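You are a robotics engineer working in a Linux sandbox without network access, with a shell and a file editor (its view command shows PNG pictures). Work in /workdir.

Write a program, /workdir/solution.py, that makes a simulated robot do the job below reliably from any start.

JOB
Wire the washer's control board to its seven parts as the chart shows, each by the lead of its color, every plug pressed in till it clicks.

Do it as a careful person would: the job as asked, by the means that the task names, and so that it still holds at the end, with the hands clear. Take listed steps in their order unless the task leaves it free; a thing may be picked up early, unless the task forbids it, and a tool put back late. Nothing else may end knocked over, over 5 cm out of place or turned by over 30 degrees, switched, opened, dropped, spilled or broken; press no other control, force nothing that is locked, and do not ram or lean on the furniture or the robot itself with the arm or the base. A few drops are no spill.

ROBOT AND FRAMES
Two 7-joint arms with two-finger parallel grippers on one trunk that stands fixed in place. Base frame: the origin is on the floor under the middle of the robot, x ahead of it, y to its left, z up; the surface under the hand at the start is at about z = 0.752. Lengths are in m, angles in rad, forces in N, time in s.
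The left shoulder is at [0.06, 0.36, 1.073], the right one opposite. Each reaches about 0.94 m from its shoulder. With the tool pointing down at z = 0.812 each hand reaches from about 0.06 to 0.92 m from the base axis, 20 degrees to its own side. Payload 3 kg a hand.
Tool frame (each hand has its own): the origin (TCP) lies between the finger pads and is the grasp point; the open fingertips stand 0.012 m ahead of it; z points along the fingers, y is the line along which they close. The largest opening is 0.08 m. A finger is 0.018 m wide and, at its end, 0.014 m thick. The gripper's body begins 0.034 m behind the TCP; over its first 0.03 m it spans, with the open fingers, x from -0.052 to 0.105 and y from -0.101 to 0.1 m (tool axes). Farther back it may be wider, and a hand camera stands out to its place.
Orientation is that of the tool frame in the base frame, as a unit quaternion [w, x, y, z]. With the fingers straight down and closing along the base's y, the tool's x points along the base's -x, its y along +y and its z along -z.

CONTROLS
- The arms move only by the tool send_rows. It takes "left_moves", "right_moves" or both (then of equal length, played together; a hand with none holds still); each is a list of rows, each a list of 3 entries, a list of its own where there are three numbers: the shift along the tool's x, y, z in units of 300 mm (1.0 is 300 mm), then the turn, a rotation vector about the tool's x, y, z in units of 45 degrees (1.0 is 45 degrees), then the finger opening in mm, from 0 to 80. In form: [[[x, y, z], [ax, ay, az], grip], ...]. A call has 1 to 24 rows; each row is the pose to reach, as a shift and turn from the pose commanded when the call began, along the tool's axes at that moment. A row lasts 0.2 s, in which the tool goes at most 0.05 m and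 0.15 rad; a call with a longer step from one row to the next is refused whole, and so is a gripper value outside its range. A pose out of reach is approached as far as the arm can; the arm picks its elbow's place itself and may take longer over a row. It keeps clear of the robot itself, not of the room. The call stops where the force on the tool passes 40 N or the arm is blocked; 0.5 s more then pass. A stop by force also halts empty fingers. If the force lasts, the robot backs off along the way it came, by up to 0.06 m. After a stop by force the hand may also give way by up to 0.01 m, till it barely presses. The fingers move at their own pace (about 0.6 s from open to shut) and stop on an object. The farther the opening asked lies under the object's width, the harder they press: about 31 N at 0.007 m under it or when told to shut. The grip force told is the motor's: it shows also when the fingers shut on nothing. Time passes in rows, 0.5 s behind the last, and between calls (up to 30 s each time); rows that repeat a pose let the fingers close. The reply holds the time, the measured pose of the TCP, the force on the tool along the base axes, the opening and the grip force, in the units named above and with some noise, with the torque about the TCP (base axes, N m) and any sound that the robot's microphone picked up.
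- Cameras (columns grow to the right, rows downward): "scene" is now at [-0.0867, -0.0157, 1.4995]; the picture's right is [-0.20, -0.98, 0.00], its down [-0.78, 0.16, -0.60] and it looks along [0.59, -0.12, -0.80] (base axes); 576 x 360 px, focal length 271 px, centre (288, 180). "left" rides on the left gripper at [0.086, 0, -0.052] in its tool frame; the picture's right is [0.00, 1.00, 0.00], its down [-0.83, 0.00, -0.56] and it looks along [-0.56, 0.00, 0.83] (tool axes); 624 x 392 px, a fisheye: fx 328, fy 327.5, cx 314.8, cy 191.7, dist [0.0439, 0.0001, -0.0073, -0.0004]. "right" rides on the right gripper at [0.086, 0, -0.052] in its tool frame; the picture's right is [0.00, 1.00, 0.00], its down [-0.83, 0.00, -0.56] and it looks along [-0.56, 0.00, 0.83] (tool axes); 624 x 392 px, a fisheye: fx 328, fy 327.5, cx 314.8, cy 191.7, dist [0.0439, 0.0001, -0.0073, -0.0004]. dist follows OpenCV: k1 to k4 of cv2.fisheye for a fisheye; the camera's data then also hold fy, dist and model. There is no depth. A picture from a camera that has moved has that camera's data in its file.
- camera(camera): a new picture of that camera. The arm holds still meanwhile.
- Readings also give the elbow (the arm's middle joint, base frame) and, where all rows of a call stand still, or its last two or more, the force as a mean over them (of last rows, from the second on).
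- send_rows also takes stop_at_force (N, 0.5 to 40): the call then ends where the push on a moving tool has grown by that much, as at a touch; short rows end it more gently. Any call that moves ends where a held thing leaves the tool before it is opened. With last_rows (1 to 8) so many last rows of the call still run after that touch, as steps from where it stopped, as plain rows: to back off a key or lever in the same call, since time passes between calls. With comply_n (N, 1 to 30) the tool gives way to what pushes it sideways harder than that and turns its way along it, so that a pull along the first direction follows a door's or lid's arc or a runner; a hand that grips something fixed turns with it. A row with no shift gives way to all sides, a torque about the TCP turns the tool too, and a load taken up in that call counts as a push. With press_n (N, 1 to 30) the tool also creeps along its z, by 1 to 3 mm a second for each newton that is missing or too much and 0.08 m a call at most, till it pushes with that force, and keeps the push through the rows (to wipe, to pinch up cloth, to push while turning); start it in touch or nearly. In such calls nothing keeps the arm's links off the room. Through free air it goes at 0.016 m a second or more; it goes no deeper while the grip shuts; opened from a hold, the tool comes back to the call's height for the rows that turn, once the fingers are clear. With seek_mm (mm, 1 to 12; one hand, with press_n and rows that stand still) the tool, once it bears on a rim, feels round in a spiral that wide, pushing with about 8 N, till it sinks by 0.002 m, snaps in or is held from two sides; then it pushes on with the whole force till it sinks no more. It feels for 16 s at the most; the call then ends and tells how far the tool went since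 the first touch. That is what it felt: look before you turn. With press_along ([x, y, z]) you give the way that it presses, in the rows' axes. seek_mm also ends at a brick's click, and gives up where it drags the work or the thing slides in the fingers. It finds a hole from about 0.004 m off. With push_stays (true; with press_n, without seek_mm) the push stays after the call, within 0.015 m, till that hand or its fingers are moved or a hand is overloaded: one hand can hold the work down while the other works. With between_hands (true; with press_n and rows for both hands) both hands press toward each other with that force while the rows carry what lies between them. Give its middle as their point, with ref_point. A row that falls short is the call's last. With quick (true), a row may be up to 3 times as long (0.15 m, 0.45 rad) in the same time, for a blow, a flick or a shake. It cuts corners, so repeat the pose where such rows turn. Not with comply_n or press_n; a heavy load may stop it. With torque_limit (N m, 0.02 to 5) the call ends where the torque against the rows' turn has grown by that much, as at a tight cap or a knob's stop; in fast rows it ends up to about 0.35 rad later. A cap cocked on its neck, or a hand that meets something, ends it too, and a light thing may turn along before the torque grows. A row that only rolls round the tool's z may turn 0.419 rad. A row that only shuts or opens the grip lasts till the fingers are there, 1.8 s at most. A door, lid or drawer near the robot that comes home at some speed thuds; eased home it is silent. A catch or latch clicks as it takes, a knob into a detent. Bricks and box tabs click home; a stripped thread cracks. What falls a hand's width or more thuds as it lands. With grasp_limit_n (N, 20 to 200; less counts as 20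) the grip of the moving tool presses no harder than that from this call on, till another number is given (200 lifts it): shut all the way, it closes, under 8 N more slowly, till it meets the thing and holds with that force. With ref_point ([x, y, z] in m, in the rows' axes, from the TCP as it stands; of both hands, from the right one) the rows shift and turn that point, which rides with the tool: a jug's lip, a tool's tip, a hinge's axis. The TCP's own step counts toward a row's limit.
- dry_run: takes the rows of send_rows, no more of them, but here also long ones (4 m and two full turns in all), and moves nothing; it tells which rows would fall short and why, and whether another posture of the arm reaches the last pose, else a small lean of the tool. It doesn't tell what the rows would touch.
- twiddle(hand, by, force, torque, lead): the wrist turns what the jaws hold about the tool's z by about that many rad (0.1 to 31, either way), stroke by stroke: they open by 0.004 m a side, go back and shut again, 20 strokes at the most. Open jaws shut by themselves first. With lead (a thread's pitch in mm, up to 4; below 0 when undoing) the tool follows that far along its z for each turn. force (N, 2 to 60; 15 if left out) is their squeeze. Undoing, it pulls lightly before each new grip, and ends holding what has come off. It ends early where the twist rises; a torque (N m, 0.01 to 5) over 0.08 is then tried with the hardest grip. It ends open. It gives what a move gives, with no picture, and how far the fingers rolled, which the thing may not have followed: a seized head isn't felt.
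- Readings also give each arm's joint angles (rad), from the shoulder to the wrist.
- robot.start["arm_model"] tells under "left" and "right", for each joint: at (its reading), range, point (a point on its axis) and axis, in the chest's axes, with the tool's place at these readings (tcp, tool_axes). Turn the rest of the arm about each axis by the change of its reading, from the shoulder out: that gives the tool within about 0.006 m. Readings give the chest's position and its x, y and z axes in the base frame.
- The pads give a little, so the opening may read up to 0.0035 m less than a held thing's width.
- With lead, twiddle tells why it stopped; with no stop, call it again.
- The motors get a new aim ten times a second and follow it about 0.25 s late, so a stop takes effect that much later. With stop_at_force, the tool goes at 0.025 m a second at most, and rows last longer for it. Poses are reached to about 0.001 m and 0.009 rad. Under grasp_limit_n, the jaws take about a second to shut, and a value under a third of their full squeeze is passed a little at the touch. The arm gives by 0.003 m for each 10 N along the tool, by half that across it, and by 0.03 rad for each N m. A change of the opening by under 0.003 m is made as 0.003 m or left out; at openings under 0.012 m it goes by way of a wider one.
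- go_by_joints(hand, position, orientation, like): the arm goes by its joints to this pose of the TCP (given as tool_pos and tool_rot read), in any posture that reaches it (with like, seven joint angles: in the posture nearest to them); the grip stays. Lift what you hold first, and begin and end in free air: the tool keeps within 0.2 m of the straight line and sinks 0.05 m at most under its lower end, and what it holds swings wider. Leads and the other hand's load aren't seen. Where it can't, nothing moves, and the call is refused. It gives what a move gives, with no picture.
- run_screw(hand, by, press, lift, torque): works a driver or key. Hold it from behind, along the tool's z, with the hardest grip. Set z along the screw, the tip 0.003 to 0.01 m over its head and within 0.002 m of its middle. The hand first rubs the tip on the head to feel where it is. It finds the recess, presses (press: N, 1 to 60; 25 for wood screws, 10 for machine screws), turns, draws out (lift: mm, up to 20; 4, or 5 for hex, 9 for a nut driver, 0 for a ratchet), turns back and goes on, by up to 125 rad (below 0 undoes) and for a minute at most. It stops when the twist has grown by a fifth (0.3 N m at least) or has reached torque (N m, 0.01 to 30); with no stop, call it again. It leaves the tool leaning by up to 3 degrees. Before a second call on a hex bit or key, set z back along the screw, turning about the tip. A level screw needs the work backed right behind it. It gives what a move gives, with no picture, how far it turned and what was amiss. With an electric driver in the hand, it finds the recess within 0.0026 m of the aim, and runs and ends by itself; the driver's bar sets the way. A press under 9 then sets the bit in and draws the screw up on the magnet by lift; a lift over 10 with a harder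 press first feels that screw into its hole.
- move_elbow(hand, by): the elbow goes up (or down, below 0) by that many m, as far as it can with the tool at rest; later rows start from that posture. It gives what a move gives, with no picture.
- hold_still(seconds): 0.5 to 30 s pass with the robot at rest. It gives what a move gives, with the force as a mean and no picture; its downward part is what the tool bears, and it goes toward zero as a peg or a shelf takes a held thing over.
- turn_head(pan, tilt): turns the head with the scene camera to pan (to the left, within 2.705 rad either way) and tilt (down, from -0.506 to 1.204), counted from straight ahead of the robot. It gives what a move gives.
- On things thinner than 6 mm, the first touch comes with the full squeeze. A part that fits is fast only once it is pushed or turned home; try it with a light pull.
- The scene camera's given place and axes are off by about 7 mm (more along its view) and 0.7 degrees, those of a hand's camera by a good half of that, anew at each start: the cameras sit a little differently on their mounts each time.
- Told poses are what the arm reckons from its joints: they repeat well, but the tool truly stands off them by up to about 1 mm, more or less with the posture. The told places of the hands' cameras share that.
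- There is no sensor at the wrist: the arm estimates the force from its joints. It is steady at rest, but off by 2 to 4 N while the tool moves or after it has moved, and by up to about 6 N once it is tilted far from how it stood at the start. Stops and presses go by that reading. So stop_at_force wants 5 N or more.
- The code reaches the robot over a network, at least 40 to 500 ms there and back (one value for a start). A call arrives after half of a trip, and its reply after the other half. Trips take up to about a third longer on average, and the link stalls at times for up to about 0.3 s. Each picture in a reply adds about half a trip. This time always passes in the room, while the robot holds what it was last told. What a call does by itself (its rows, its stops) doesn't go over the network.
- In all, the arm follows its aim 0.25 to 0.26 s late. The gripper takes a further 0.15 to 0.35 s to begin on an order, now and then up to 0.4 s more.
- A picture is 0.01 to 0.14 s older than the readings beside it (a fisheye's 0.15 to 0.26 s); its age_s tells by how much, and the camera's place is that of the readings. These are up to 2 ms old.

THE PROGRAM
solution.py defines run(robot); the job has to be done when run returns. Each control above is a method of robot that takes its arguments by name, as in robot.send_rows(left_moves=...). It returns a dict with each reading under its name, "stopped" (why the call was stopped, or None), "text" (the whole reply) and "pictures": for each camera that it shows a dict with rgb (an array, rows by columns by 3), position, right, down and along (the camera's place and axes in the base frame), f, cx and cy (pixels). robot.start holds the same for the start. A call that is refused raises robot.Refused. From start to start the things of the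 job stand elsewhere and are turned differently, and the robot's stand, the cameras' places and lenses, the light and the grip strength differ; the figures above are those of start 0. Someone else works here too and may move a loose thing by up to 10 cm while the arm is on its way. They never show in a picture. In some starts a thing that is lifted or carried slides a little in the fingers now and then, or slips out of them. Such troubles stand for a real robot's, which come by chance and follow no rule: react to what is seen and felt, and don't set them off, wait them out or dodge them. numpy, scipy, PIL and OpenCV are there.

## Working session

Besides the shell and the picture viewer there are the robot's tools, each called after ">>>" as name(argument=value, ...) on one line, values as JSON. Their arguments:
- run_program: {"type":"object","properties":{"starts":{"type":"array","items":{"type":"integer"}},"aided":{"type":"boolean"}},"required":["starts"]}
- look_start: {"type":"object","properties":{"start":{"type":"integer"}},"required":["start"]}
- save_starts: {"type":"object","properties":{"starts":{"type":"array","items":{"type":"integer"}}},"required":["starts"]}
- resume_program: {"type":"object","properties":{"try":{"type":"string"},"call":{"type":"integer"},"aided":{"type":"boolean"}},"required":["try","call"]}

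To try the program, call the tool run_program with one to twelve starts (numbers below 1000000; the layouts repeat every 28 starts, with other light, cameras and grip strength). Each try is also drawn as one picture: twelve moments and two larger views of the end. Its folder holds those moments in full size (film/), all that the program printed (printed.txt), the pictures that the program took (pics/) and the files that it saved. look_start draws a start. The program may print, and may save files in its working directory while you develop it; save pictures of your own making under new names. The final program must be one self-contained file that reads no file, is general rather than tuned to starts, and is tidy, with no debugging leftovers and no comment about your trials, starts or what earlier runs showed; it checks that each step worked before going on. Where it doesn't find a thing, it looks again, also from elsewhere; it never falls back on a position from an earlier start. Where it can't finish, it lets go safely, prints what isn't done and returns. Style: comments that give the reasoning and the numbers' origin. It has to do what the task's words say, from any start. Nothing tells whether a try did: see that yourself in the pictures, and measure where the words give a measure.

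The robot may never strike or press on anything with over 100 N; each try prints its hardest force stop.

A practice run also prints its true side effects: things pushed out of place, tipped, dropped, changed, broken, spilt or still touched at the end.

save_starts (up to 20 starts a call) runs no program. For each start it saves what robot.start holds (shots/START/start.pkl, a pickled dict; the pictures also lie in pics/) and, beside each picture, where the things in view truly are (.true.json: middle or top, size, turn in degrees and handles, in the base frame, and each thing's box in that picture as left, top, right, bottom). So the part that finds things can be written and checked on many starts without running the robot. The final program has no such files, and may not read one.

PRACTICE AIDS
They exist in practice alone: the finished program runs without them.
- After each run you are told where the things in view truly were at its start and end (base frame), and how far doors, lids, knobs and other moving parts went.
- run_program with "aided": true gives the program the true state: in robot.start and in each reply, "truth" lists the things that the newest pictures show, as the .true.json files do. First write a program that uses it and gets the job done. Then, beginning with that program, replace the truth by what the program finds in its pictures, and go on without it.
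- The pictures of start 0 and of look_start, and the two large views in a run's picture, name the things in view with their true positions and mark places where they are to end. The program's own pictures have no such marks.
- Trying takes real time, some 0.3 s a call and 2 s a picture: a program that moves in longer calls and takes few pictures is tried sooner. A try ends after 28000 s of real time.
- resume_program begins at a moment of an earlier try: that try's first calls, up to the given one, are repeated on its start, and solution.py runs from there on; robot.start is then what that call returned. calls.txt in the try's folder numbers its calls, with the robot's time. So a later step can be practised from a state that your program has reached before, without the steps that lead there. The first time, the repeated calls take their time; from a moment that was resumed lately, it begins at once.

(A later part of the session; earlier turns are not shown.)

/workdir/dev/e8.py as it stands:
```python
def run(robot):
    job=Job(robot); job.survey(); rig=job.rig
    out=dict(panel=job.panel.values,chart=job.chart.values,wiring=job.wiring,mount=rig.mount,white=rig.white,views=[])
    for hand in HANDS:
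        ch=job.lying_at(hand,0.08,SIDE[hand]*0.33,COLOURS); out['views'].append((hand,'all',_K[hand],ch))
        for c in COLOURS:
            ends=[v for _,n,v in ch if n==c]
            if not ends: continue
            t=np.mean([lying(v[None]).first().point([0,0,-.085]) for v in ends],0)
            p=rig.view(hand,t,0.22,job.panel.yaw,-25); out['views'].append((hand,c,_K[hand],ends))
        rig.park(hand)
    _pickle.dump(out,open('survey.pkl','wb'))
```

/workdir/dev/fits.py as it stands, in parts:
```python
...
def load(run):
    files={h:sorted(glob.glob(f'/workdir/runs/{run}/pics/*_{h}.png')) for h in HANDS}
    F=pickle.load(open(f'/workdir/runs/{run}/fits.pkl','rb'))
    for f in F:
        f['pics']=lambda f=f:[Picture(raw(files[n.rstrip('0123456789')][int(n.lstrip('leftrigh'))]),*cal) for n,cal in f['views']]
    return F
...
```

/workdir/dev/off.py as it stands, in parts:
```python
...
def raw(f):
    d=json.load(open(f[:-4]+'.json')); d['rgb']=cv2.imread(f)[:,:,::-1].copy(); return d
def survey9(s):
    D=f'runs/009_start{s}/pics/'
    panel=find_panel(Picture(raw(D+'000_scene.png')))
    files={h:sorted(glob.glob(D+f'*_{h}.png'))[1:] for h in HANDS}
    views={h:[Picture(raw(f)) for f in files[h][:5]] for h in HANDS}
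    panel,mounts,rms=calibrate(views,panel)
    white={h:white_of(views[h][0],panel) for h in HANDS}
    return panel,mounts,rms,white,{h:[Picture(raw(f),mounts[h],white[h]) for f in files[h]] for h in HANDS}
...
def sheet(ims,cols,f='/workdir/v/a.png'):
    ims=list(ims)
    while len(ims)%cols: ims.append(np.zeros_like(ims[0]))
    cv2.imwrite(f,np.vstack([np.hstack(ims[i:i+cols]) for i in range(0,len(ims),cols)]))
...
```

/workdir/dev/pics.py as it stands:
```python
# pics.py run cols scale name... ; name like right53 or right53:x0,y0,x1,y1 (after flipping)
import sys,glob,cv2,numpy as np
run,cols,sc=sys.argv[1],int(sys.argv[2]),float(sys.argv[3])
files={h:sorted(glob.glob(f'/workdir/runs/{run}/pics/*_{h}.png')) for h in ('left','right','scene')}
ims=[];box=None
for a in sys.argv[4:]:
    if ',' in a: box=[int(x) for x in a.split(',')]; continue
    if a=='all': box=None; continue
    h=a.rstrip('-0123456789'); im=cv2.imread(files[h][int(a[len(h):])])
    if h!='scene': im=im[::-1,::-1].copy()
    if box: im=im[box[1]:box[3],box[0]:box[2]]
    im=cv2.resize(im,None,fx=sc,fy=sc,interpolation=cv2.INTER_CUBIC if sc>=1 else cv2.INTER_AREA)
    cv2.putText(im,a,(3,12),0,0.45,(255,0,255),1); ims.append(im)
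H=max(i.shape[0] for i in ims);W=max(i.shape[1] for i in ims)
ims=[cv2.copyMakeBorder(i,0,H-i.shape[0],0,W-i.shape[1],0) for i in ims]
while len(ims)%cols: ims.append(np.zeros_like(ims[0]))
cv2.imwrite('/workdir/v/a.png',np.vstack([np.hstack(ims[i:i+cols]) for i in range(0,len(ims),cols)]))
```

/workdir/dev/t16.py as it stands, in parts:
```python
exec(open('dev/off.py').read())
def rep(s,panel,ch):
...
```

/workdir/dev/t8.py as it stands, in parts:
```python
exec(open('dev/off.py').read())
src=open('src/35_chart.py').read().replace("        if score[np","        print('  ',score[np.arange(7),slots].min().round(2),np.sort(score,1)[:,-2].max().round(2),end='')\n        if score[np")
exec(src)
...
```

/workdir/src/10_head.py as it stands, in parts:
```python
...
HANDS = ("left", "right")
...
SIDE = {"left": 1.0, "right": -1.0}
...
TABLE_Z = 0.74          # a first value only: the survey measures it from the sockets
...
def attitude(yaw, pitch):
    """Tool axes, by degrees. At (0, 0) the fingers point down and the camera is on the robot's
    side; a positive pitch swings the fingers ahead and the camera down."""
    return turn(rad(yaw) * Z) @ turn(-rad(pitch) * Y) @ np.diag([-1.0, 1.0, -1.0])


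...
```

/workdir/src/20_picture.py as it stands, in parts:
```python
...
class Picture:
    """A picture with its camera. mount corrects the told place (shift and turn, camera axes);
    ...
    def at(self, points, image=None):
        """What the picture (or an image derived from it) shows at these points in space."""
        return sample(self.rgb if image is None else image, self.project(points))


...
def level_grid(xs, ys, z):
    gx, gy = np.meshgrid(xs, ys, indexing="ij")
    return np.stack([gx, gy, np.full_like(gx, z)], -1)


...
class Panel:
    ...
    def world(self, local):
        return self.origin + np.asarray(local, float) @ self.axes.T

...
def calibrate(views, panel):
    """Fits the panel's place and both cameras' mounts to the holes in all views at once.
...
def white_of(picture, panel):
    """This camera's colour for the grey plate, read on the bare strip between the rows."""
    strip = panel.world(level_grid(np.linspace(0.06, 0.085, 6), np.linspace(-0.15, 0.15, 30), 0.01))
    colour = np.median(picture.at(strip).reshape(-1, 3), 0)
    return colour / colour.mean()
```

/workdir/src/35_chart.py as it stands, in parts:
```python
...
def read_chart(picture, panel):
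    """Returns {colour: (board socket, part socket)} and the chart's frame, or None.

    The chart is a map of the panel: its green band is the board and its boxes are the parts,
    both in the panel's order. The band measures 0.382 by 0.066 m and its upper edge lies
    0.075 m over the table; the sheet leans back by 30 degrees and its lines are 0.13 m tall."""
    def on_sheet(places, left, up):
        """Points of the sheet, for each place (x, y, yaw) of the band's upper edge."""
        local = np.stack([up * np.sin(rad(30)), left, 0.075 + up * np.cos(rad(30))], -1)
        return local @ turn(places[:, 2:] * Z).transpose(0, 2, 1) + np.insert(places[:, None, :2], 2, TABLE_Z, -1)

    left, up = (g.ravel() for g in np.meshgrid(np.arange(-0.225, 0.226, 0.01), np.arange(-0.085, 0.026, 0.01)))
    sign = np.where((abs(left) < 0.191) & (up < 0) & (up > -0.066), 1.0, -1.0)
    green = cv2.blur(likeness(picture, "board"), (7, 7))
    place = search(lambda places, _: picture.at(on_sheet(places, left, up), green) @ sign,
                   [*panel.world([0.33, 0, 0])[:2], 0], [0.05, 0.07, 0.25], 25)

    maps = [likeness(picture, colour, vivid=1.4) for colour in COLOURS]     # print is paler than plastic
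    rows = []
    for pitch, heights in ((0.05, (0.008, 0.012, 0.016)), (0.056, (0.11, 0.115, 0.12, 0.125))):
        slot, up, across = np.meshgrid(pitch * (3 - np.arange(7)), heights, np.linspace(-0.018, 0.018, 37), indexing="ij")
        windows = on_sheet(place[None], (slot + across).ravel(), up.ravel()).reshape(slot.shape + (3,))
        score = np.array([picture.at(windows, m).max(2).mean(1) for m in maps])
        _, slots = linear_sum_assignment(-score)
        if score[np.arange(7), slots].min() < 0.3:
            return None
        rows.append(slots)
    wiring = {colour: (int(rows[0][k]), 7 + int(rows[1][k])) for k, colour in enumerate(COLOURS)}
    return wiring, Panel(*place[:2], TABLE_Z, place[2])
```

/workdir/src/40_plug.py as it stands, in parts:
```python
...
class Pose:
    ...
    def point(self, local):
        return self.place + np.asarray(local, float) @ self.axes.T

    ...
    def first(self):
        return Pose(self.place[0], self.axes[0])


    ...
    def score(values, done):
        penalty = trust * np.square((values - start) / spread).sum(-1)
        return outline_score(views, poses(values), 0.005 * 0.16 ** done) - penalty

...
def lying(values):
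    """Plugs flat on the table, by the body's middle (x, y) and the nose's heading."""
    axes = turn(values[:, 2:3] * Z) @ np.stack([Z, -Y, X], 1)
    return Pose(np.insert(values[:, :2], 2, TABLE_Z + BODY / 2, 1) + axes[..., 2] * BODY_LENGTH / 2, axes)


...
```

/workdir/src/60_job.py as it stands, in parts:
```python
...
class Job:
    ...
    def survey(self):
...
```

>>> run_program(starts=[1,2,3,5,6,8,9,12,13,15,21,22])

```text
start 1: the program ran to its end; ended at 93 s after 53 calls; force stops 0; side effects: none; picture: runs/015_start1/film.png
truly, at the start (base frame, m): yellow lead middle [0.674, 0.418, 0.743]; yellow plug middle [0.63, 0.324, 0.748], turned -103.0 degrees; yellow plug middle [0.671, 0.315, 0.748], turned -101.0 degrees; red lead middle [0.541, -0.405, 0.745]; red plug middle [0.575, -0.307, 0.748], turned -123.0 degrees; red plug middle [0.612, -0.329, 0.748], turned -119.0 degrees; purple lead middle [0.545, -0.396, 0.744]; purple plug middle [0.478, -0.318, 0.748], turned -64.0 degrees; purple plug middle [0.516, -0.295, 0.748], turned 118.0 degrees; blue lead middle [0.516, 0.375, 0.743]; blue plug middle [0.462, 0.287, 0.748], turned -112.0 degrees; blue plug middle [0.501, 0.272, 0.748], turned -109.0 degrees; green lead middle [0.863, 0.367, 0.743]; green plug middle [0.803, 0.282, 0.748], turned -112.0 degrees; green plug middle [0.842, 0.265, 0.748], turned -116.0 degrees; orange lead middle [0.592, 0.371, 0.743]
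truly, at the end (base frame, m): yellow lead middle [0.674, 0.418, 0.743]; yellow plug middle [0.63, 0.324, 0.748], turned -103.0 degrees; yellow plug middle [0.671, 0.315, 0.748], turned -101.0 degrees; red lead middle [0.541, -0.405, 0.745]; red plug middle [0.575, -0.307, 0.748], turned -123.0 degrees; red plug middle [0.612, -0.329, 0.748], turned -119.0 degrees; purple lead middle [0.545, -0.396, 0.744]; purple plug middle [0.478, -0.318, 0.748], turned -64.0 degrees; purple plug middle [0.516, -0.295, 0.748], turned 118.0 degrees; blue lead middle [0.516, 0.375, 0.743]; blue plug middle [0.462, 0.287, 0.748], turned -112.0 degrees; blue plug middle [0.501, 0.272, 0.748], turned -109.0 degrees; green lead middle [0.863, 0.367, 0.743]; green plug middle [0.803, 0.282, 0.748], turned -112.0 degrees; green plug middle [0.842, 0.265, 0.748], turned -116.0 degrees; orange lead middle [0.592, 0.371, 0.743]

start 2: the program ran to its end; ended at 96 s after 53 calls; force stops 0; side effects: none; picture: runs/015_start2/film.png
truly, at the start (base frame, m): yellow lead middle [0.604, 0.376, 0.743]; yellow plug middle [0.573, 0.277, 0.748], turned -95.0 degrees; yellow plug middle [0.615, 0.273, 0.748], turned -93.0 degrees; red lead middle [0.602, -0.466, 0.744]; red plug middle [0.546, -0.378, 0.748], turned -28.0 degrees; red plug middle [0.585, -0.364, 0.748], turned -69.0 degrees; purple lead middle [0.376, -0.392, 0.743]; purple plug middle [0.4, -0.291, 0.748], turned -115.0 degrees; purple plug middle [0.438, -0.309, 0.748], turned -84.0 degrees; blue lead middle [0.445, 0.347, 0.744]; blue plug middle [0.396, 0.261, 0.748], turned -113.0 degrees; blue plug middle [0.433, 0.24, 0.748], turned -106.0 degrees; green lead middle [0.769, 0.325, 0.743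]; green plug middle [0.721, 0.233, 0.748], turned -104.0 degrees; green plug middle [0.762, 0.221, 0.748], turned -108.0 degrees; orange lead middle [0.474, 0.338, 0.744]
truly, at the end (base frame, m): yellow lead middle [0.604, 0.376, 0.743]; yellow plug middle [0.573, 0.277, 0.748], turned -95.0 degrees; yellow plug middle [0.615, 0.273, 0.748], turned -93.0 degrees; red lead middle [0.602, -0.466, 0.744]; red plug middle [0.546, -0.378, 0.748], turned -28.0 degrees; red plug middle [0.585, -0.364, 0.748], turned -69.0 degrees; purple lead middle [0.376, -0.392, 0.743]; purple plug middle [0.4, -0.291, 0.748], turned -115.0 degrees; purple plug middle [0.438, -0.309, 0.748], turned -84.0 degrees; blue lead middle [0.445, 0.347, 0.744]; blue plug middle [0.396, 0.261, 0.748], turned -113.0 degrees; blue plug middle [0.433, 0.24, 0.748], turned -106.0 degrees; green lead middle [0.769, 0.325, 0.743]; green plug middle [0.721, 0.233, 0.748], turned -104.0 degrees; green plug middle [0.762, 0.221, 0.748], turned -108.0 degrees; orange lead middle [0.474, 0.338, 0.744]

start 3: the program ran to its end; ended at 80 s after 53 calls; force stops 0; side effects: none; picture: runs/015_start3/film.png
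truly, at the start (base frame, m): yellow lead middle [0.501, 0.349, 0.744]; yellow plug middle [0.483, 0.244, 0.748], turned 166.0 degrees; yellow plug middle [0.52, 0.25, 0.748], turned -120.0 degrees; red lead middle [0.466, -0.429, 0.743]; red plug middle [0.424, -0.334, 0.748], turned -80.0 degrees; red plug middle [0.465, -0.325, 0.748], turned -81.0 degrees; purple lead middle [0.336, -0.434, 0.743]; purple plug middle [0.331, -0.331, 0.748], turned -99.0 degrees; purple plug middle [0.372, -0.337, 0.748], turned -96.0 degrees; blue lead middle [0.281, 0.331, 0.743]; blue plug middle [0.293, 0.228, 0.748], turned -80.0 degrees; blue plug middle [0.333, 0.241, 0.748], turned -73.0 degrees; green lead middle [0.556, 0.341, 0.744]; green plug middle [0.571, 0.238, 0.748], turned -56.0 degrees; green plug middle [0.61, 0.253, 0.748], turned -30.0 degrees; orange lead middle [0.435, 0.347, 0.743]
truly, at the end (base frame, m): yellow lead middle [0.501, 0.349, 0.744]; yellow plug middle [0.483, 0.244, 0.748], turned 166.0 degrees; yellow plug middle [0.52, 0.25, 0.748], turned -120.0 degrees; red lead middle [0.466, -0.429, 0.743]; red plug middle [0.424, -0.334, 0.748], turned -80.0 degrees; red plug middle [0.465, -0.325, 0.748], turned -81.0 degrees; purple lead middle [0.336, -0.434, 0.743]; purple plug middle [0.331, -0.331, 0.748], turned -99.0 degrees; purple plug middle [0.372, -0.337, 0.748], turned -96.0 degrees; blue lead middle [0.281, 0.331, 0.743]; blue plug middle [0.293, 0.228, 0.748], turned -80.0 degrees; blue plug middle [0.333, 0.241, 0.748], turned -73.0 degrees; green lead middle [0.556, 0.341, 0.744]; green plug middle [0.571, 0.238, 0.748], turned -56.0 degrees; green plug middle [0.61, 0.253, 0.748], turned -30.0 degrees; orange lead middle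 [0.435, 0.347, 0.743]

start 5: the program ran to its end; ended at 105 s after 53 calls; force stops 0; side effects: none; picture: runs/015_start5/film.png
truly, at the start (base frame, m): yellow lead middle [0.602, 0.398, 0.743]; yellow plug middle [0.537, 0.317, 0.748], turned -117.0 degrees; yellow plug middle [0.574, 0.298, 0.748], turned -115.0 degrees; red lead middle [0.461, -0.37, 0.743]; red plug middle [0.489, -0.27, 0.748], turned -120.0 degrees; red plug middle [0.526, -0.289, 0.748], turned -121.0 degrees; purple lead middle [0.358, -0.408, 0.743]; purple plug middle [0.36, -0.304, 0.748], turned -103.0 degrees; purple plug middle [0.401, -0.313, 0.748], turned -100.0 degrees; blue lead middle [0.391, 0.365, 0.743]; blue plug middle [0.371, 0.263, 0.748], turned -92.0 degrees; blue plug middle [0.413, 0.263, 0.748], turned -89.0 degrees; green lead middle [0.72, 0.33, 0.743]; green plug middle [0.722, 0.226, 0.748], turned -76.0 degrees; green plug middle [0.762, 0.236, 0.748], turned -80.0 degrees; orange lead middle [0.467, 0.377, 0.743]
truly, at the end (base frame, m): yellow lead middle [0.602, 0.398, 0.743]; yellow plug middle [0.537, 0.317, 0.748], turned -117.0 degrees; yellow plug middle [0.574, 0.298, 0.748], turned -115.0 degrees; red lead middle [0.461, -0.37, 0.743]; red plug middle [0.489, -0.27, 0.748], turned -120.0 degrees; red plug middle [0.526, -0.289, 0.748], turned -121.0 degrees; purple lead middle [0.358, -0.408, 0.743]; purple plug middle [0.36, -0.304, 0.748], turned -103.0 degrees; purple plug middle [0.401, -0.313, 0.748], turned -100.0 degrees; blue lead middle [0.391, 0.365, 0.743]; blue plug middle [0.371, 0.263, 0.748], turned -92.0 degrees; blue plug middle [0.413, 0.263, 0.748], turned -89.0 degrees; green lead middle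 [0.72, 0.33, 0.743]; green plug middle [0.722, 0.226, 0.748], turned -76.0 degrees; green plug middle [0.762, 0.236, 0.748], turned -80.0 degrees; orange lead middle [0.467, 0.377, 0.743]

start 6: the program ran to its end; ended at 86 s after 53 calls; force stops 0; side effects: none; picture: runs/015_start6/film.png
truly, at the start (base frame, m): yellow lead middle [0.567, 0.379, 0.743]; yellow plug middle [0.535, 0.28, 0.748], turned -96.0 degrees; yellow plug middle [0.577, 0.276, 0.748], turned -94.0 degrees; red lead middle [0.506, -0.414, 0.743]; red plug middle [0.487, -0.312, 0.748], turned -94.0 degrees; red plug middle [0.529, -0.313, 0.748], turned -95.0 degrees; purple lead middle [0.362, -0.315, 0.743]; purple plug middle [0.341, -0.213, 0.748], turned -90.0 degrees; purple plug middle [0.383, -0.213, 0.748], turned -87.0 degrees; blue lead middle [0.365, 0.4, 0.743]; blue plug middle [0.359, 0.296, 0.748], turned -84.0 degrees; blue plug middle [0.401, 0.302, 0.748], turned -81.0 degrees; green lead middle [0.737, 0.364, 0.743]; green plug middle [0.711, 0.264, 0.748], turned -92.0 degrees; green plug middle [0.753, 0.262, 0.748], turned -96.0 degrees; orange lead middle [0.48, 0.393, 0.743]
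truly, at the end (base frame, m): yellow lead middle [0.567, 0.379, 0.743]; yellow plug middle [0.535, 0.28, 0.748], turned -96.0 degrees; yellow plug middle [0.577, 0.276, 0.748], turned -94.0 degrees; red lead middle [0.506, -0.414, 0.743]; red plug middle [0.487, -0.312, 0.748], turned -94.0 degrees; red plug middle [0.529, -0.313, 0.748], turned -95.0 degrees; purple lead middle [0.362, -0.315, 0.743]; purple plug middle [0.341, -0.213, 0.748], turned -90.0 degrees; purple plug middle [0.383, -0.213, 0.748], turned -87.0 degrees; blue lead middle [0.365, 0.4, 0.743]; blue plug middle [0.359, 0.296, 0.748], turned -84.0 degrees; blue plug middle [0.401, 0.302, 0.748], turned -81.0 degrees; green lead middle [0.737, 0.364, 0.743]; green plug middle [0.711, 0.264, 0.748], turned -92.0 degrees; green plug middle [0.753, 0.262, 0.748], turned -96.0 degrees; orange lead middle [0.48, 0.393, 0.743]

start 8: the program crashed; ended at 64 s after 36 calls; force stops 0; side effects: none; picture: runs/015_start8/film.png
truly, at the start (base frame, m): yellow lead middle [0.61, 0.352, 0.743]; yellow plug middle [0.635, 0.251, 0.748], turned -64.0 degrees; yellow plug middle [0.672, 0.269, 0.748], turned -62.0 degrees; red lead middle [0.634, -0.455, 0.743]; red plug middle [0.597, -0.358, 0.748], turned -83.0 degrees; red plug middle [0.638, -0.351, 0.748], turned -84.0 degrees; purple lead middle [0.561, -0.455, 0.743]; purple plug middle [0.504, -0.368, 0.748], turned -69.0 degrees; purple plug middle [0.543, -0.352, 0.748], turned -65.0 degrees; blue lead middle [0.458, 0.268, 0.743]; blue plug middle [0.441, 0.165, 0.748], turned -91.0 degrees; blue plug middle [0.483, 0.167, 0.748], turned -87.0 degrees; green lead middle [0.83, 0.319, 0.743]; green plug middle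 [0.768, 0.236, 0.748], turned -113.0 degrees; green plug middle [0.807, 0.218, 0.748], turned -117.0 degrees; orange lead middle [0.515, 0.318, 0.743]
truly, at the end (base frame, m): yellow lead middle [0.61, 0.352, 0.743]; yellow plug middle [0.635, 0.251, 0.748], turned -64.0 degrees; yellow plug middle [0.672, 0.269, 0.748], turned -62.0 degrees; red lead middle [0.634, -0.455, 0.743]; red plug middle [0.597, -0.358, 0.748], turned -83.0 degrees; red plug middle [0.638, -0.351, 0.748], turned -84.0 degrees; purple lead middle [0.561, -0.455, 0.743]; purple plug middle [0.504, -0.368, 0.748], turned -69.0 degrees; purple plug middle [0.543, -0.352, 0.748], turned -65.0 degrees; blue lead middle [0.458, 0.268, 0.743]; blue plug middle [0.441, 0.165, 0.748], turned -91.0 degrees; blue plug middle [0.483, 0.167, 0.748], turned -87.0 degrees; green lead middle [0.83, 0.319, 0.743]; green plug middle [0.768, 0.236, 0.748], turned -113.0 degrees; green plug middle [0.807, 0.218, 0.748], turned -117.0 degrees; orange lead middle [0.515, 0.318, 0.743]
Traceback (most recent call last):
  File "solution.py", line 973, in run
    out=dict(panel=job.panel.values,chart=job.chart.values,wiring=job.wiring,mount=rig.mount,white=rig.white,views=[])
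                                          ^^^^^^^^^^^^^^^^
AttributeError: 'NoneType' object has no attribute 'values'

start 9: the program ran to its end; ended at 101 s after 53 calls; force stops 0; side effects: none; picture: runs/015_start9/film.png
truly, at the start (base frame, m): yellow lead middle [0.642, 0.315, 0.743]; yellow plug middle [0.595, 0.223, 0.748], turned -105.0 degrees; yellow plug middle [0.635, 0.212, 0.748], turned -103.0 degrees; red lead middle [0.57, -0.489, 0.743]; red plug middle [0.56, -0.386, 0.748], turned -99.0 degrees; red plug middle [0.602, -0.391, 0.748], turned -100.0 degrees; purple lead middle [0.459, -0.424, 0.743]; purple plug middle [0.399, -0.339, 0.748], turned -66.0 degrees; purple plug middle [0.437, -0.322, 0.748], turned -63.0 degrees; blue lead middle [0.391, 0.288, 0.743]; blue plug middle [0.399, 0.184, 0.748], turned -77.0 degrees; blue plug middle [0.439, 0.195, 0.748], turned -74.0 degrees; green lead middle [0.721, 0.315, 0.743]; green plug middle [0.699, 0.214, 0.748], turned -89.0 degrees; green plug middle [0.741, 0.213, 0.748], turned -93.0 degrees; orange lead middle [0.507, 0.319, 0.743]
truly, at the end (base frame, m): yellow lead middle [0.642, 0.315, 0.743]; yellow plug middle [0.595, 0.223, 0.748], turned -105.0 degrees; yellow plug middle [0.635, 0.212, 0.748], turned -103.0 degrees; red lead middle [0.57, -0.489, 0.743]; red plug middle [0.56, -0.386, 0.748], turned -99.0 degrees; red plug middle [0.602, -0.391, 0.748], turned -100.0 degrees; purple lead middle [0.459, -0.424, 0.743]; purple plug middle [0.399, -0.339, 0.748], turned -66.0 degrees; purple plug middle [0.437, -0.322, 0.748], turned -63.0 degrees; blue lead middle [0.391, 0.288, 0.743]; blue plug middle [0.399, 0.184, 0.748], turned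 -77.0 degrees; blue plug middle [0.439, 0.195, 0.748], turned -74.0 degrees; green lead middle [0.721, 0.315, 0.743]; green plug middle [0.699, 0.214, 0.748], turned -89.0 degrees; green plug middle [0.741, 0.213, 0.748], turned -93.0 degrees; orange lead middle [0.507, 0.319, 0.743]

start 12: the program ran to its end; ended at 99 s after 53 calls; force stops 0; side effects: none; picture: runs/015_start12/film.png
truly, at the start (base frame, m): yellow lead middle [0.662, 0.325, 0.744]; yellow plug middle [0.635, 0.229, 0.748], turned -74.0 degrees; yellow plug middle [0.677, 0.219, 0.748], turned -52.0 degrees; red lead middle [0.654, -0.475, 0.745]; red plug middle [0.583, -0.397, 0.748], turned -58.0 degrees; red plug middle [0.62, -0.379, 0.748], turned -63.0 degrees; purple lead middle [0.491, -0.483, 0.743]; purple plug middle [0.459, -0.384, 0.748], turned -84.0 degrees; purple plug middle [0.501, -0.38, 0.748], turned -81.0 degrees; blue lead middle [0.467, 0.281, 0.743]; blue plug middle [0.438, 0.182, 0.748], turned -98.0 degrees; blue plug middle [0.479, 0.178, 0.748], turned -94.0 degrees; green lead middle [0.7, 0.335, 0.744]; green plug middle [0.721, 0.233, 0.748], turned -69.0 degrees; green plug middle [0.753, 0.247, 0.748], turned -52.0 degrees; orange lead middle [0.548, 0.292, 0.743]
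truly, at the end (base frame, m): yellow lead middle [0.662, 0.325, 0.744]; yellow plug middle [0.635, 0.229, 0.748], turned -74.0 degrees; yellow plug middle [0.677, 0.219, 0.748], turned -52.0 degrees; red lead middle [0.654, -0.475, 0.745]; red plug middle [0.583, -0.397, 0.748], turned -58.0 degrees; red plug middle [0.62, -0.379, 0.748], turned -63.0 degrees; purple lead middle [0.491, -0.483, 0.743]; purple plug middle [0.459, -0.384, 0.748], turned -84.0 degrees; purple plug middle [0.501, -0.38, 0.748], turned -81.0 degrees; blue lead middle [0.467, 0.281, 0.743]; blue plug middle [0.438, 0.182, 0.748], turned -98.0 degrees; blue plug middle [0.479, 0.178, 0.748], turned -94.0 degrees; green lead middle [0.7, 0.335, 0.744]; green plug middle [0.721, 0.233, 0.748], turned -69.0 degrees; green plug middle [0.753, 0.247, 0.748], turned -52.0 degrees; orange lead middle [0.548, 0.292, 0.743]

start 13: the program ran to its end; ended at 87 s after 53 calls; force stops 0; side effects: none; picture: runs/015_start13/film.png
truly, at the start (base frame, m): yellow lead middle [0.614, 0.312, 0.744]; yellow plug middle [0.586, 0.222, 0.748], turned -103.0 degrees; yellow plug middle [0.622, 0.201, 0.748], turned -89.0 degrees; red lead middle [0.567, -0.503, 0.743]; red plug middle [0.53, -0.407, 0.748], turned -78.0 degrees; red plug middle [0.57, -0.399, 0.748], turned -95.0 degrees; purple lead middle [0.4, -0.421, 0.743]; purple plug middle [0.39, -0.317, 0.748], turned -96.0 degrees; purple plug middle [0.432, -0.322, 0.748], turned -93.0 degrees; blue lead middle [0.441, 0.297, 0.744]; blue plug middle [0.397, 0.201, 0.748], turned -120.0 degrees; blue plug middle [0.442, 0.195, 0.748], turned -104.0 degrees; green lead middle [0.644, 0.309, 0.745]; green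 plug middle [0.677, 0.204, 0.748], turned -165.0 degrees; green plug middle [0.706, 0.236, 0.748], turned -73.0 degrees; orange lead middle [0.445, 0.208, 0.743]
truly, at the end (base frame, m): yellow lead middle [0.614, 0.312, 0.744]; yellow plug middle [0.586, 0.222, 0.748], turned -103.0 degrees; yellow plug middle [0.622, 0.201, 0.748], turned -89.0 degrees; red lead middle [0.567, -0.503, 0.743]; red plug middle [0.53, -0.407, 0.748], turned -78.0 degrees; red plug middle [0.57, -0.399, 0.748], turned -95.0 degrees; purple lead middle [0.4, -0.421, 0.743]; purple plug middle [0.39, -0.317, 0.748], turned -96.0 degrees; purple plug middle [0.432, -0.322, 0.748], turned -93.0 degrees; blue lead middle [0.441, 0.297, 0.744]; blue plug middle [0.397, 0.201, 0.748], turned -120.0 degrees; blue plug middle [0.442, 0.195, 0.748], turned -104.0 degrees; green lead middle [0.644, 0.309, 0.745]; green plug middle [0.677, 0.204, 0.748], turned -165.0 degrees; green plug middle [0.706, 0.236, 0.748], turned -73.0 degrees; orange lead middle [0.445, 0.208, 0.743]

start 15: the program crashed; ended at 84 s after 53 calls; force stops 0; side effects: none; picture: runs/015_start15/film.png
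truly, at the start (base frame, m): yellow lead middle [0.669, 0.339, 0.743]; yellow plug middle [0.637, 0.241, 0.748], turned -96.0 degrees; yellow plug middle [0.678, 0.236, 0.748], turned -94.0 degrees; red lead middle [0.647, -0.416, 0.743]; red plug middle [0.58, -0.336, 0.748], turned -65.0 degrees; red plug middle [0.618, -0.317, 0.748], turned -66.0 degrees; purple lead middle [0.51, -0.425, 0.743]; purple plug middle [0.484, -0.325, 0.748], turned -87.0 degrees; purple plug middle [0.526, -0.322, 0.748], turned -84.0 degrees; blue lead middle [0.467, 0.358, 0.743]; blue plug middle [0.491, 0.257, 0.748], turned -67.0 degrees; blue plug middle [0.529, 0.275, 0.748], turned -123.0 degrees; green lead middle [0.732, 0.371, 0.743]; green plug middle [0.727, 0.267, 0.748], turned -80.0 degrees; green plug middle [0.769, 0.274, 0.748], turned -84.0 degrees; orange lead middle [0.56, 0.322, 0.743]
truly, at the end (base frame, m): yellow lead middle [0.669, 0.339, 0.743]; yellow plug middle [0.637, 0.241, 0.748], turned -96.0 degrees; yellow plug middle [0.678, 0.236, 0.748], turned -94.0 degrees; red lead middle [0.647, -0.416, 0.743]; red plug middle [0.58, -0.336, 0.748], turned -65.0 degrees; red plug middle [0.618, -0.317, 0.748], turned -66.0 degrees; purple lead middle [0.51, -0.425, 0.743]; purple plug middle [0.484, -0.325, 0.748], turned -87.0 degrees; purple plug middle [0.526, -0.322, 0.748], turned -84.0 degrees; blue lead middle [0.467, 0.358, 0.743]; blue plug middle [0.491, 0.257, 0.748], turned -67.0 degrees; blue plug middle [0.529, 0.275, 0.748], turned -123.0 degrees; green lead middle [0.732, 0.371, 0.743]; green plug middle [0.727, 0.267, 0.748], turned -80.0 degrees; green plug middle [0.769, 0.274, 0.748], turned -84.0 degrees; orange lead middle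 [0.56, 0.322, 0.743]
Traceback (most recent call last):
  File "solution.py", line 981, in run
    rig.park(hand)
    ~~~~~~~~^^^^^^
  File "solution.py", line 542, in park
    self.move(**paths)
    ~~~~~~~~~^^^^^^^^^
  File "solution.py", line 514, in move
    raise Trouble(stopped)
<run_path>.Trouble: the right hand fell short by 0.432 m and 0.43 rad

start 21: the program ran to its end; ended at 100 s after 53 calls; force stops 0; side effects: none; picture: runs/015_start21/film.png
truly, at the start (base frame, m): yellow lead middle [0.582, 0.285, 0.744]; yellow plug middle [0.588, 0.186, 0.748], turned -51.0 degrees; yellow plug middle [0.627, 0.189, 0.748], turned 17.0 degrees; red lead middle [0.53, -0.493, 0.743]; red plug middle [0.541, -0.39, 0.748], turned -110.0 degrees; red plug middle [0.581, -0.403, 0.748], turned -111.0 degrees; purple lead middle [0.46, -0.515, 0.743]; purple plug middle [0.427, -0.416, 0.748], turned -83.0 degrees; purple plug middle [0.468, -0.411, 0.748], turned -80.0 degrees; blue lead middle [0.411, 0.313, 0.743]; blue plug middle [0.426, 0.21, 0.748], turned -73.0 degrees; blue plug middle [0.466, 0.224, 0.748], turned -69.0 degrees; green lead middle [0.768, 0.234, 0.743]; green plug middle [0.765, 0.13, 0.748], turned -79.0 degrees; green plug middle [0.806, 0.137, 0.748], turned -83.0 degrees; orange lead middle [0.532, 0.269, 0.744]
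truly, at the end (base frame, m): yellow lead middle [0.582, 0.285, 0.744]; yellow plug middle [0.588, 0.186, 0.748], turned -51.0 degrees; yellow plug middle [0.627, 0.189, 0.748], turned 17.0 degrees; red lead middle [0.53, -0.493, 0.743]; red plug middle [0.541, -0.39, 0.748], turned -110.0 degrees; red plug middle [0.581, -0.403, 0.748], turned -111.0 degrees; purple lead middle [0.46, -0.515, 0.743]; purple plug middle [0.427, -0.416, 0.748], turned -83.0 degrees; purple plug middle [0.468, -0.411, 0.748], turned -80.0 degrees; blue lead middle [0.411, 0.313, 0.743]; blue plug middle [0.426, 0.21, 0.748], turned -73.0 degrees; blue plug middle [0.466, 0.224, 0.748], turned -69.0 degrees; green lead middle [0.768, 0.234, 0.743]; green plug middle [0.765, 0.13, 0.748], turned -79.0 degrees; green plug middle [0.806, 0.137, 0.748], turned -83.0 degrees; orange lead middle [0.532, 0.269, 0.744]

start 22: the program crashed; ended at 87 s after 53 calls; force stops 0; side effects: none; picture: runs/015_start22/film.png
truly, at the start (base frame, m): yellow lead middle [0.722, 0.302, 0.743]; yellow plug middle [0.683, 0.206, 0.748], turned -100.0 degrees; yellow plug middle [0.725, 0.199, 0.748], turned -98.0 degrees; red lead middle [0.625, -0.491, 0.743]; red plug middle [0.622, -0.387, 0.748], turned -103.0 degrees; red plug middle [0.664, -0.395, 0.748], turned -104.0 degrees; purple lead middle [0.556, -0.515, 0.743]; purple plug middle [0.542, -0.412, 0.748], turned -94.0 degrees; purple plug middle [0.584, -0.414, 0.748], turned -91.0 degrees; blue lead middle [0.512, 0.309, 0.743]; blue plug middle [0.489, 0.208, 0.748], turned -94.0 degrees; blue plug middle [0.531, 0.207, 0.748], turned -90.0 degrees; green lead middle [0.884, 0.261, 0.743]; green plug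 middle [0.853, 0.162, 0.748], turned -95.0 degrees; green plug middle [0.894, 0.158, 0.748], turned -99.0 degrees; orange lead middle [0.6, 0.299, 0.743]
truly, at the end (base frame, m): yellow lead middle [0.722, 0.302, 0.743]; yellow plug middle [0.683, 0.206, 0.748], turned -100.0 degrees; yellow plug middle [0.725, 0.199, 0.748], turned -98.0 degrees; red lead middle [0.625, -0.491, 0.743]; red plug middle [0.622, -0.387, 0.748], turned -103.0 degrees; red plug middle [0.664, -0.395, 0.748], turned -104.0 degrees; purple lead middle [0.556, -0.515, 0.743]; purple plug middle [0.542, -0.412, 0.748], turned -94.0 degrees; purple plug middle [0.584, -0.414, 0.748], turned -91.0 degrees; blue lead middle [0.512, 0.309, 0.743]; blue plug middle [0.489, 0.208, 0.748], turned -94.0 degrees; blue plug middle [0.531, 0.207, 0.748], turned -90.0 degrees; green lead middle [0.884, 0.261, 0.743]; green plug middle [0.853, 0.162, 0.748], turned -95.0 degrees; green plug middle [0.894, 0.158, 0.748], turned -99.0 degrees; orange lead middle [0.6, 0.299, 0.743]
Traceback (most recent call last):
  File "solution.py", line 981, in run
    rig.park(hand)
    ~~~~~~~~^^^^^^
  File "solution.py", line 542, in park
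    self.move(**paths)
    ~~~~~~~~~^^^^^^^^^
  File "solution.py", line 514, in move
    raise Trouble(stopped)
<run_path>.Trouble: the right hand fell short by 0.400 m and 0.43 rad
```

```bash
cd /workdir
grep -hE "holes|calibrate" runs/015_*/log.txt | cut -c1-90 | awk '{printf "%s | ", $0} END{print ""}' | sed 's/np.float64//g; s/array//g; s/  */ /g'; for s in 15 22; do grep -E "play|go_by" runs/015_start$s/log.txt | cut -c1-230; done;  grep -E "play" runs/015_start{1,2,3,5,6,8,9,12,13,21}/log.txt | cut -c10-200; python3 dev/pics.py 015_start8 2 1 left8 right7
```

```text
 6.6 #3 holes 14.0 | 50.0 #29 calibrate (([ 0.5546, -0.0005, 0.7405, -0.0008]), (0.3289186497 | 7.6 #3 holes 14.0 | 54.2 #29 calibrate (([ 0.5547, -0.1005, 0.7394, -0.0007]), (0.2371754689 | 6.7 #3 holes 14.0 | 46.7 #29 calibrate (([ 0.505 , -0.1005, 0.74 , 0.0002]), (0.3952629233 | 6.3 #3 holes 14.0 | 45.4 #29 calibrate (([ 0.5557, -0.0502, 0.74 , 0. ]), (0.3176273201 | 6.5 #3 holes 14.0 | 51.1 #29 calibrate (([ 0.5048, -0.05 , 0.7393, -0. ]), (0.2776388685 | 6.9 #3 holes 14.0 | 53.7 #29 calibrate (([ 0.5046, -0.0997, 0.7394, -0.0006]), (0.2285419325 | 7.1 #3 holes 14.0 | 47.4 #29 calibrate (([ 0.6052, -0.1001, 0.7387, -0.0009]), (0.5093674513 | 6.0 #3 holes 14.0 | 43.2 #29 calibrate (([ 0.4046, -0.0502, 0.7392, -0.0013]), (0.4186288074 | 6.9 #3 holes 14.0 | 56.7 #29 calibrate (([0.4559, 0.0006, 0.7403, 0. ]), (0.31522900591442 | 5.7 #3 holes 14.0 | 46.6 #29 calibrate (([ 0.455 , 0.0001, 0.7393, -0.0006]), (0.2979386393 | 6.3 #3 holes 13.890108 | 48.6 #29 calibrate (([ 0.5546, -0.0494, 0.74 , -0.0011]), (0.2369552443 | 7.5 #3 holes 13.747014 | 54.4 #29 calibrate (([ 0.5051, -0.1004, 0.7395, -0.0002]), (0.2556425100 | 
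  84.4 #52    play right miss [ 351.4   81.5 -237.6] [-0.006  0.429 -0.004] [2.0, 0.4, 0.1] [-0.115, 1.276, 0.255, 0.466, -0.251, 1.843, 0.005] the right hand fell short by 0.432 m and 0.43 rad
  14.2 #8    play left miss [  5.6  45.1 -15.7] [-0.091 -0.023  0.426] [0.9, 0.9, 3.1] [0.572, 1.129, 0.103, 0.525, 0.251, 1.587, 1.023] the left hand fell short by 0.048 m and 0.44 rad
  69.5 #39    play left miss [-134.9   34.6    0.4] [-0.005 -0.001  0.004] [-0.8, 1.4, 0.7] [0.113, 1.272, -0.035, 0.459, 0.084, 1.843, 0.103] the left hand fell short by 0.139 m and 0.01 rad
  87.1 #52    play right miss [ 343.2   19.1 -204.9] [-0.008  0.433  0.004] [0.9, 1.0, -0.1] [-0.094, 1.241, -0.108, 0.435, 0.033, 1.895, -0.152] the right hand fell short by 0.400 m and 0.43 rad
start1/log.txt:  72.1 #39    play left miss [-104.5   28.1   -0.8] [ 0.003 -0.001  0.004] [1.1, 0.3, 0.9] [-0.003, 1.236, -0.047, 0.531, 0.033, 1.812, -0.023] the left hand fell short by 0.10
start12/log.txt:  17.0 #8    play left miss [ 2.2 21.1 -7.6] [-0.042 -0.018  0.198] [-1.6, 0.9, -1.5] [0.648, 1.129, 0.131, 0.485, 0.169, 1.71, 0.895] the left hand fell short by 0.022 m and 
start21/log.txt:  76.3 #39    play left miss [-33.7   9.3  -0.1] [-0.    -0.001  0.001] [-0.5, -0.5, 0.6] [0.187, 1.279, -0.054, 0.45, 0.122, 1.843, 0.168] the left hand fell short by 0.035 m
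```

View /workdir/v/a.png

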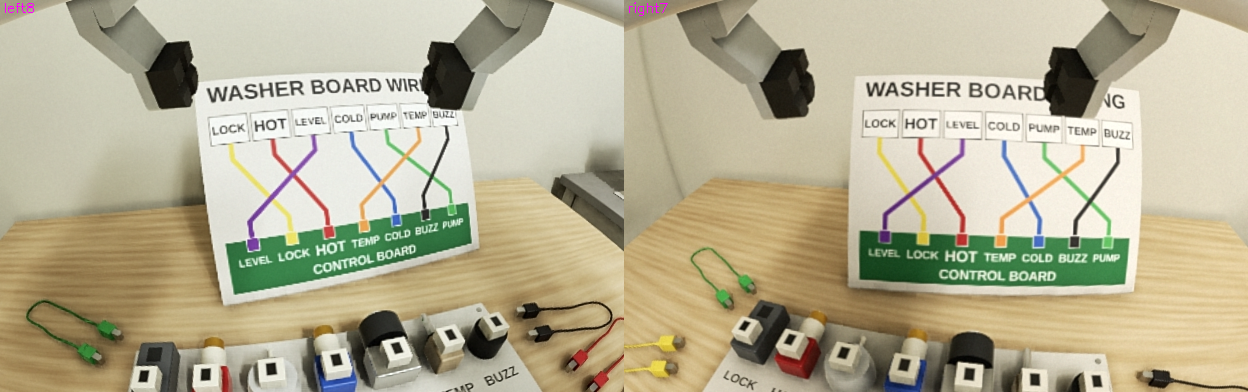

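```bash
cd /workdir && tail -4 runs/015_start15/calls.txt | cut -c1-400; cat > dev/t18.py <<'EOF'
exec(open('dev/off.py').read())
D='runs/015_start8/pics/'
files={h:sorted(glob.glob(D+f'*_{h}.png'))[1:] for h in HANDS}
views={'left':[Picture(raw(f)) for f in files['left'][1:7]],'right':[Picture(raw(f)) for f in files['right'][:6]]}
panel,mount,_=calibrate(views,Panel(.5546,-.0494,.74,0))
white={h:white_of(views[h][2],panel) for h in HANDS}; print(white)
src=open('src/35_chart.py').read().replace("        if score[np.arange(7), slots].min() < 0.3:\n            return None","        print(place,slots,score[np.arange(7), slots].round(2))")
exec(src)
for h,k in(('left',7),('right',6)):
    p=Picture(raw(files[h][k]),mount[h],white[h]); print(read_chart(p,panel)[0])
EOF
python3 dev/t18.py
```

```text
50 80.1 s camera
51 83.5 s send_rows
52 83.6 s camera
53 84.4 s send_rows
{'left': array([1.0129, 1.0158, 0.9713], dtype=float32), 'right': array([1.0657, 1.0269, 0.9074], dtype=float32)}
[ 0.9082 -0.1347  0.0919] [2 3 1 6 4 0 5] [1.  0.2 1.  1.  1.  1.  1. ]
[ 0.9082 -0.1347  0.0919] [1 5 0 4 3 2 6] [1.   0.2  1.   0.99 1.   1.   0.98]
{'red': (2, 8), 'orange': (3, 12), 'yellow': (1, 7), 'green': (6, 11), 'blue': (4, 10), 'purple': (0, 9), 'black': (5, 13)}
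[ 0.9074 -0.1348  0.0902] [2 3 1 6 4 0 5] [1.   0.59 1.   1.   1.   1.   1.  ]
[ 0.9074 -0.1348  0.0902] [1 5 0 4 3 2 6] [1.   0.24 1.   1.   1.   1.   1.  ]
{'red': (2, 8), 'orange': (3, 12), 'yellow': (1, 7), 'green': (6, 11), 'blue': (4, 10), 'purple': (0, 9), 'black': (5, 13)}
```

```bash
cd /workdir && cat > dev/s15.py <<'EOF'
exec(open('/workdir/dev/off.py').read())
S15=[1,2,3,5,6,9,12,13,21]
def get15(s,run='015'):
    D=f'/workdir/runs/{run}_start{s}/'; S=pickle.load(open(D+'survey.pkl','rb'))
    files={h:sorted(glob.glob(D+f'pics/*_{h}.png')) for h in HANDS}
    return Panel(*S['panel']),S,[(h,c,Picture(raw(files[h][k]),S['mount'][h],S['white'][h]),e) for h,c,k,e in S['views']]
def top(p,centre,half=(.11,.11),res=.0007,z=.003):
    g=level_grid(centre[0]+np.arange(half[0],-half[0],-res),centre[1]+np.arange(half[1],-half[1],-res),TABLE_Z+z)
    return np.uint8(np.clip(p.at(g),0,255))[:,:,::-1].copy()
EOF
cat > dev/t19.py <<'EOF'
exec(open('dev/s15.py').read())
ims=[]
for s in S15:
    panel,S,V=get15(s)
    for h,c,p,e in V:
        if c=='all':
            im=top(p,panel.world([.08,SIDE[h]*.37,0]),(.3,.15),.0014); cv2.putText(im,f'{s} {len(e)}',(2,12),0,.45,(255,0,255)); ims.append(im)
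sheet([np.rot90(i) for i in ims],4)
EOF
python3 dev/t19.py
```

```text
(no output)
```

View /workdir/v/a.png

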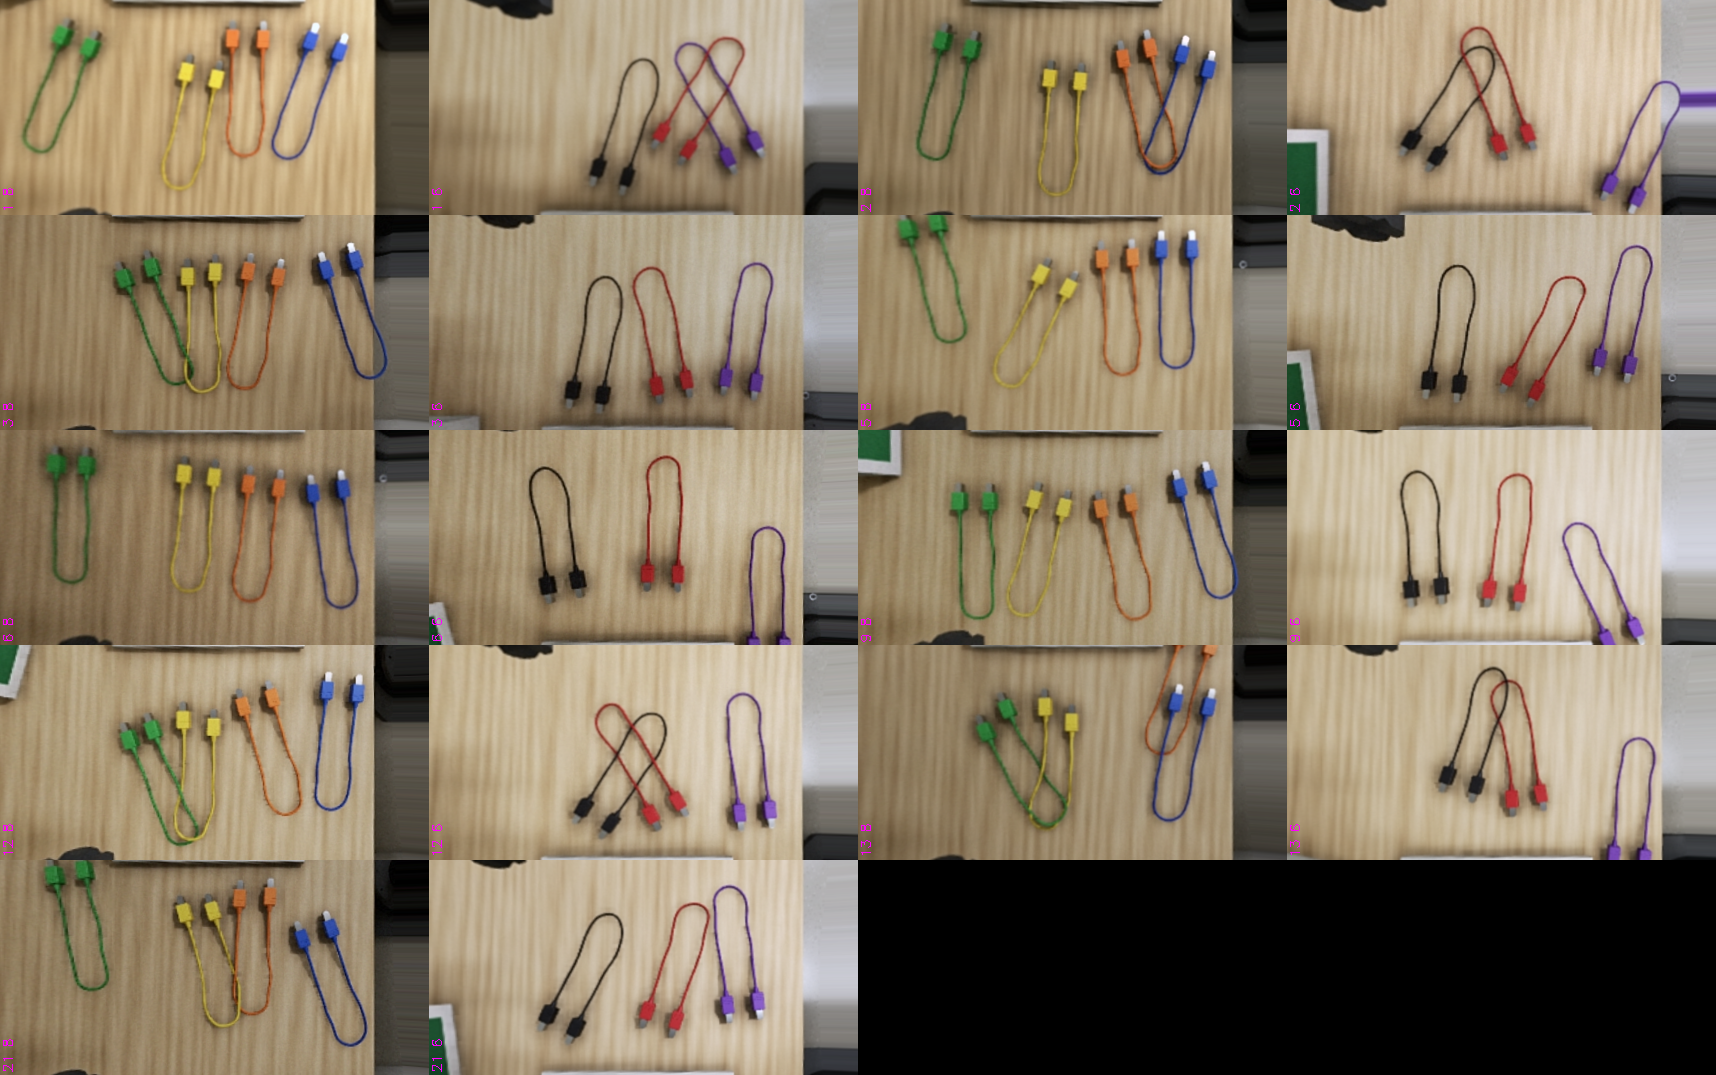

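```bash
cd /workdir && cat > dev/t20.py <<'EOF'
exec(open('dev/s15.py').read())
ims=[]
for s,col in ((1,'red'),(2,'orange'),(2,'red'),(3,'yellow'),(12,'yellow'),(12,'red'),(13,'yellow'),(13,'orange'),(13,'red'),(21,'yellow')):
    panel,S,V=get15(s)
    for h,c,p,e in V:
        if c==col:
            t=np.mean([lying(v[None]).first().point([0,0,-.125]) for v in e],0)
            im=top(p,t,(.055,.065),.00045); cv2.putText(im,f'{s} {c}',(2,12),0,.45,(255,0,255)); ims.append(im[:244,:288])
sheet(ims,5)
EOF
python3 dev/t20.py
```

```text
(no output)
```

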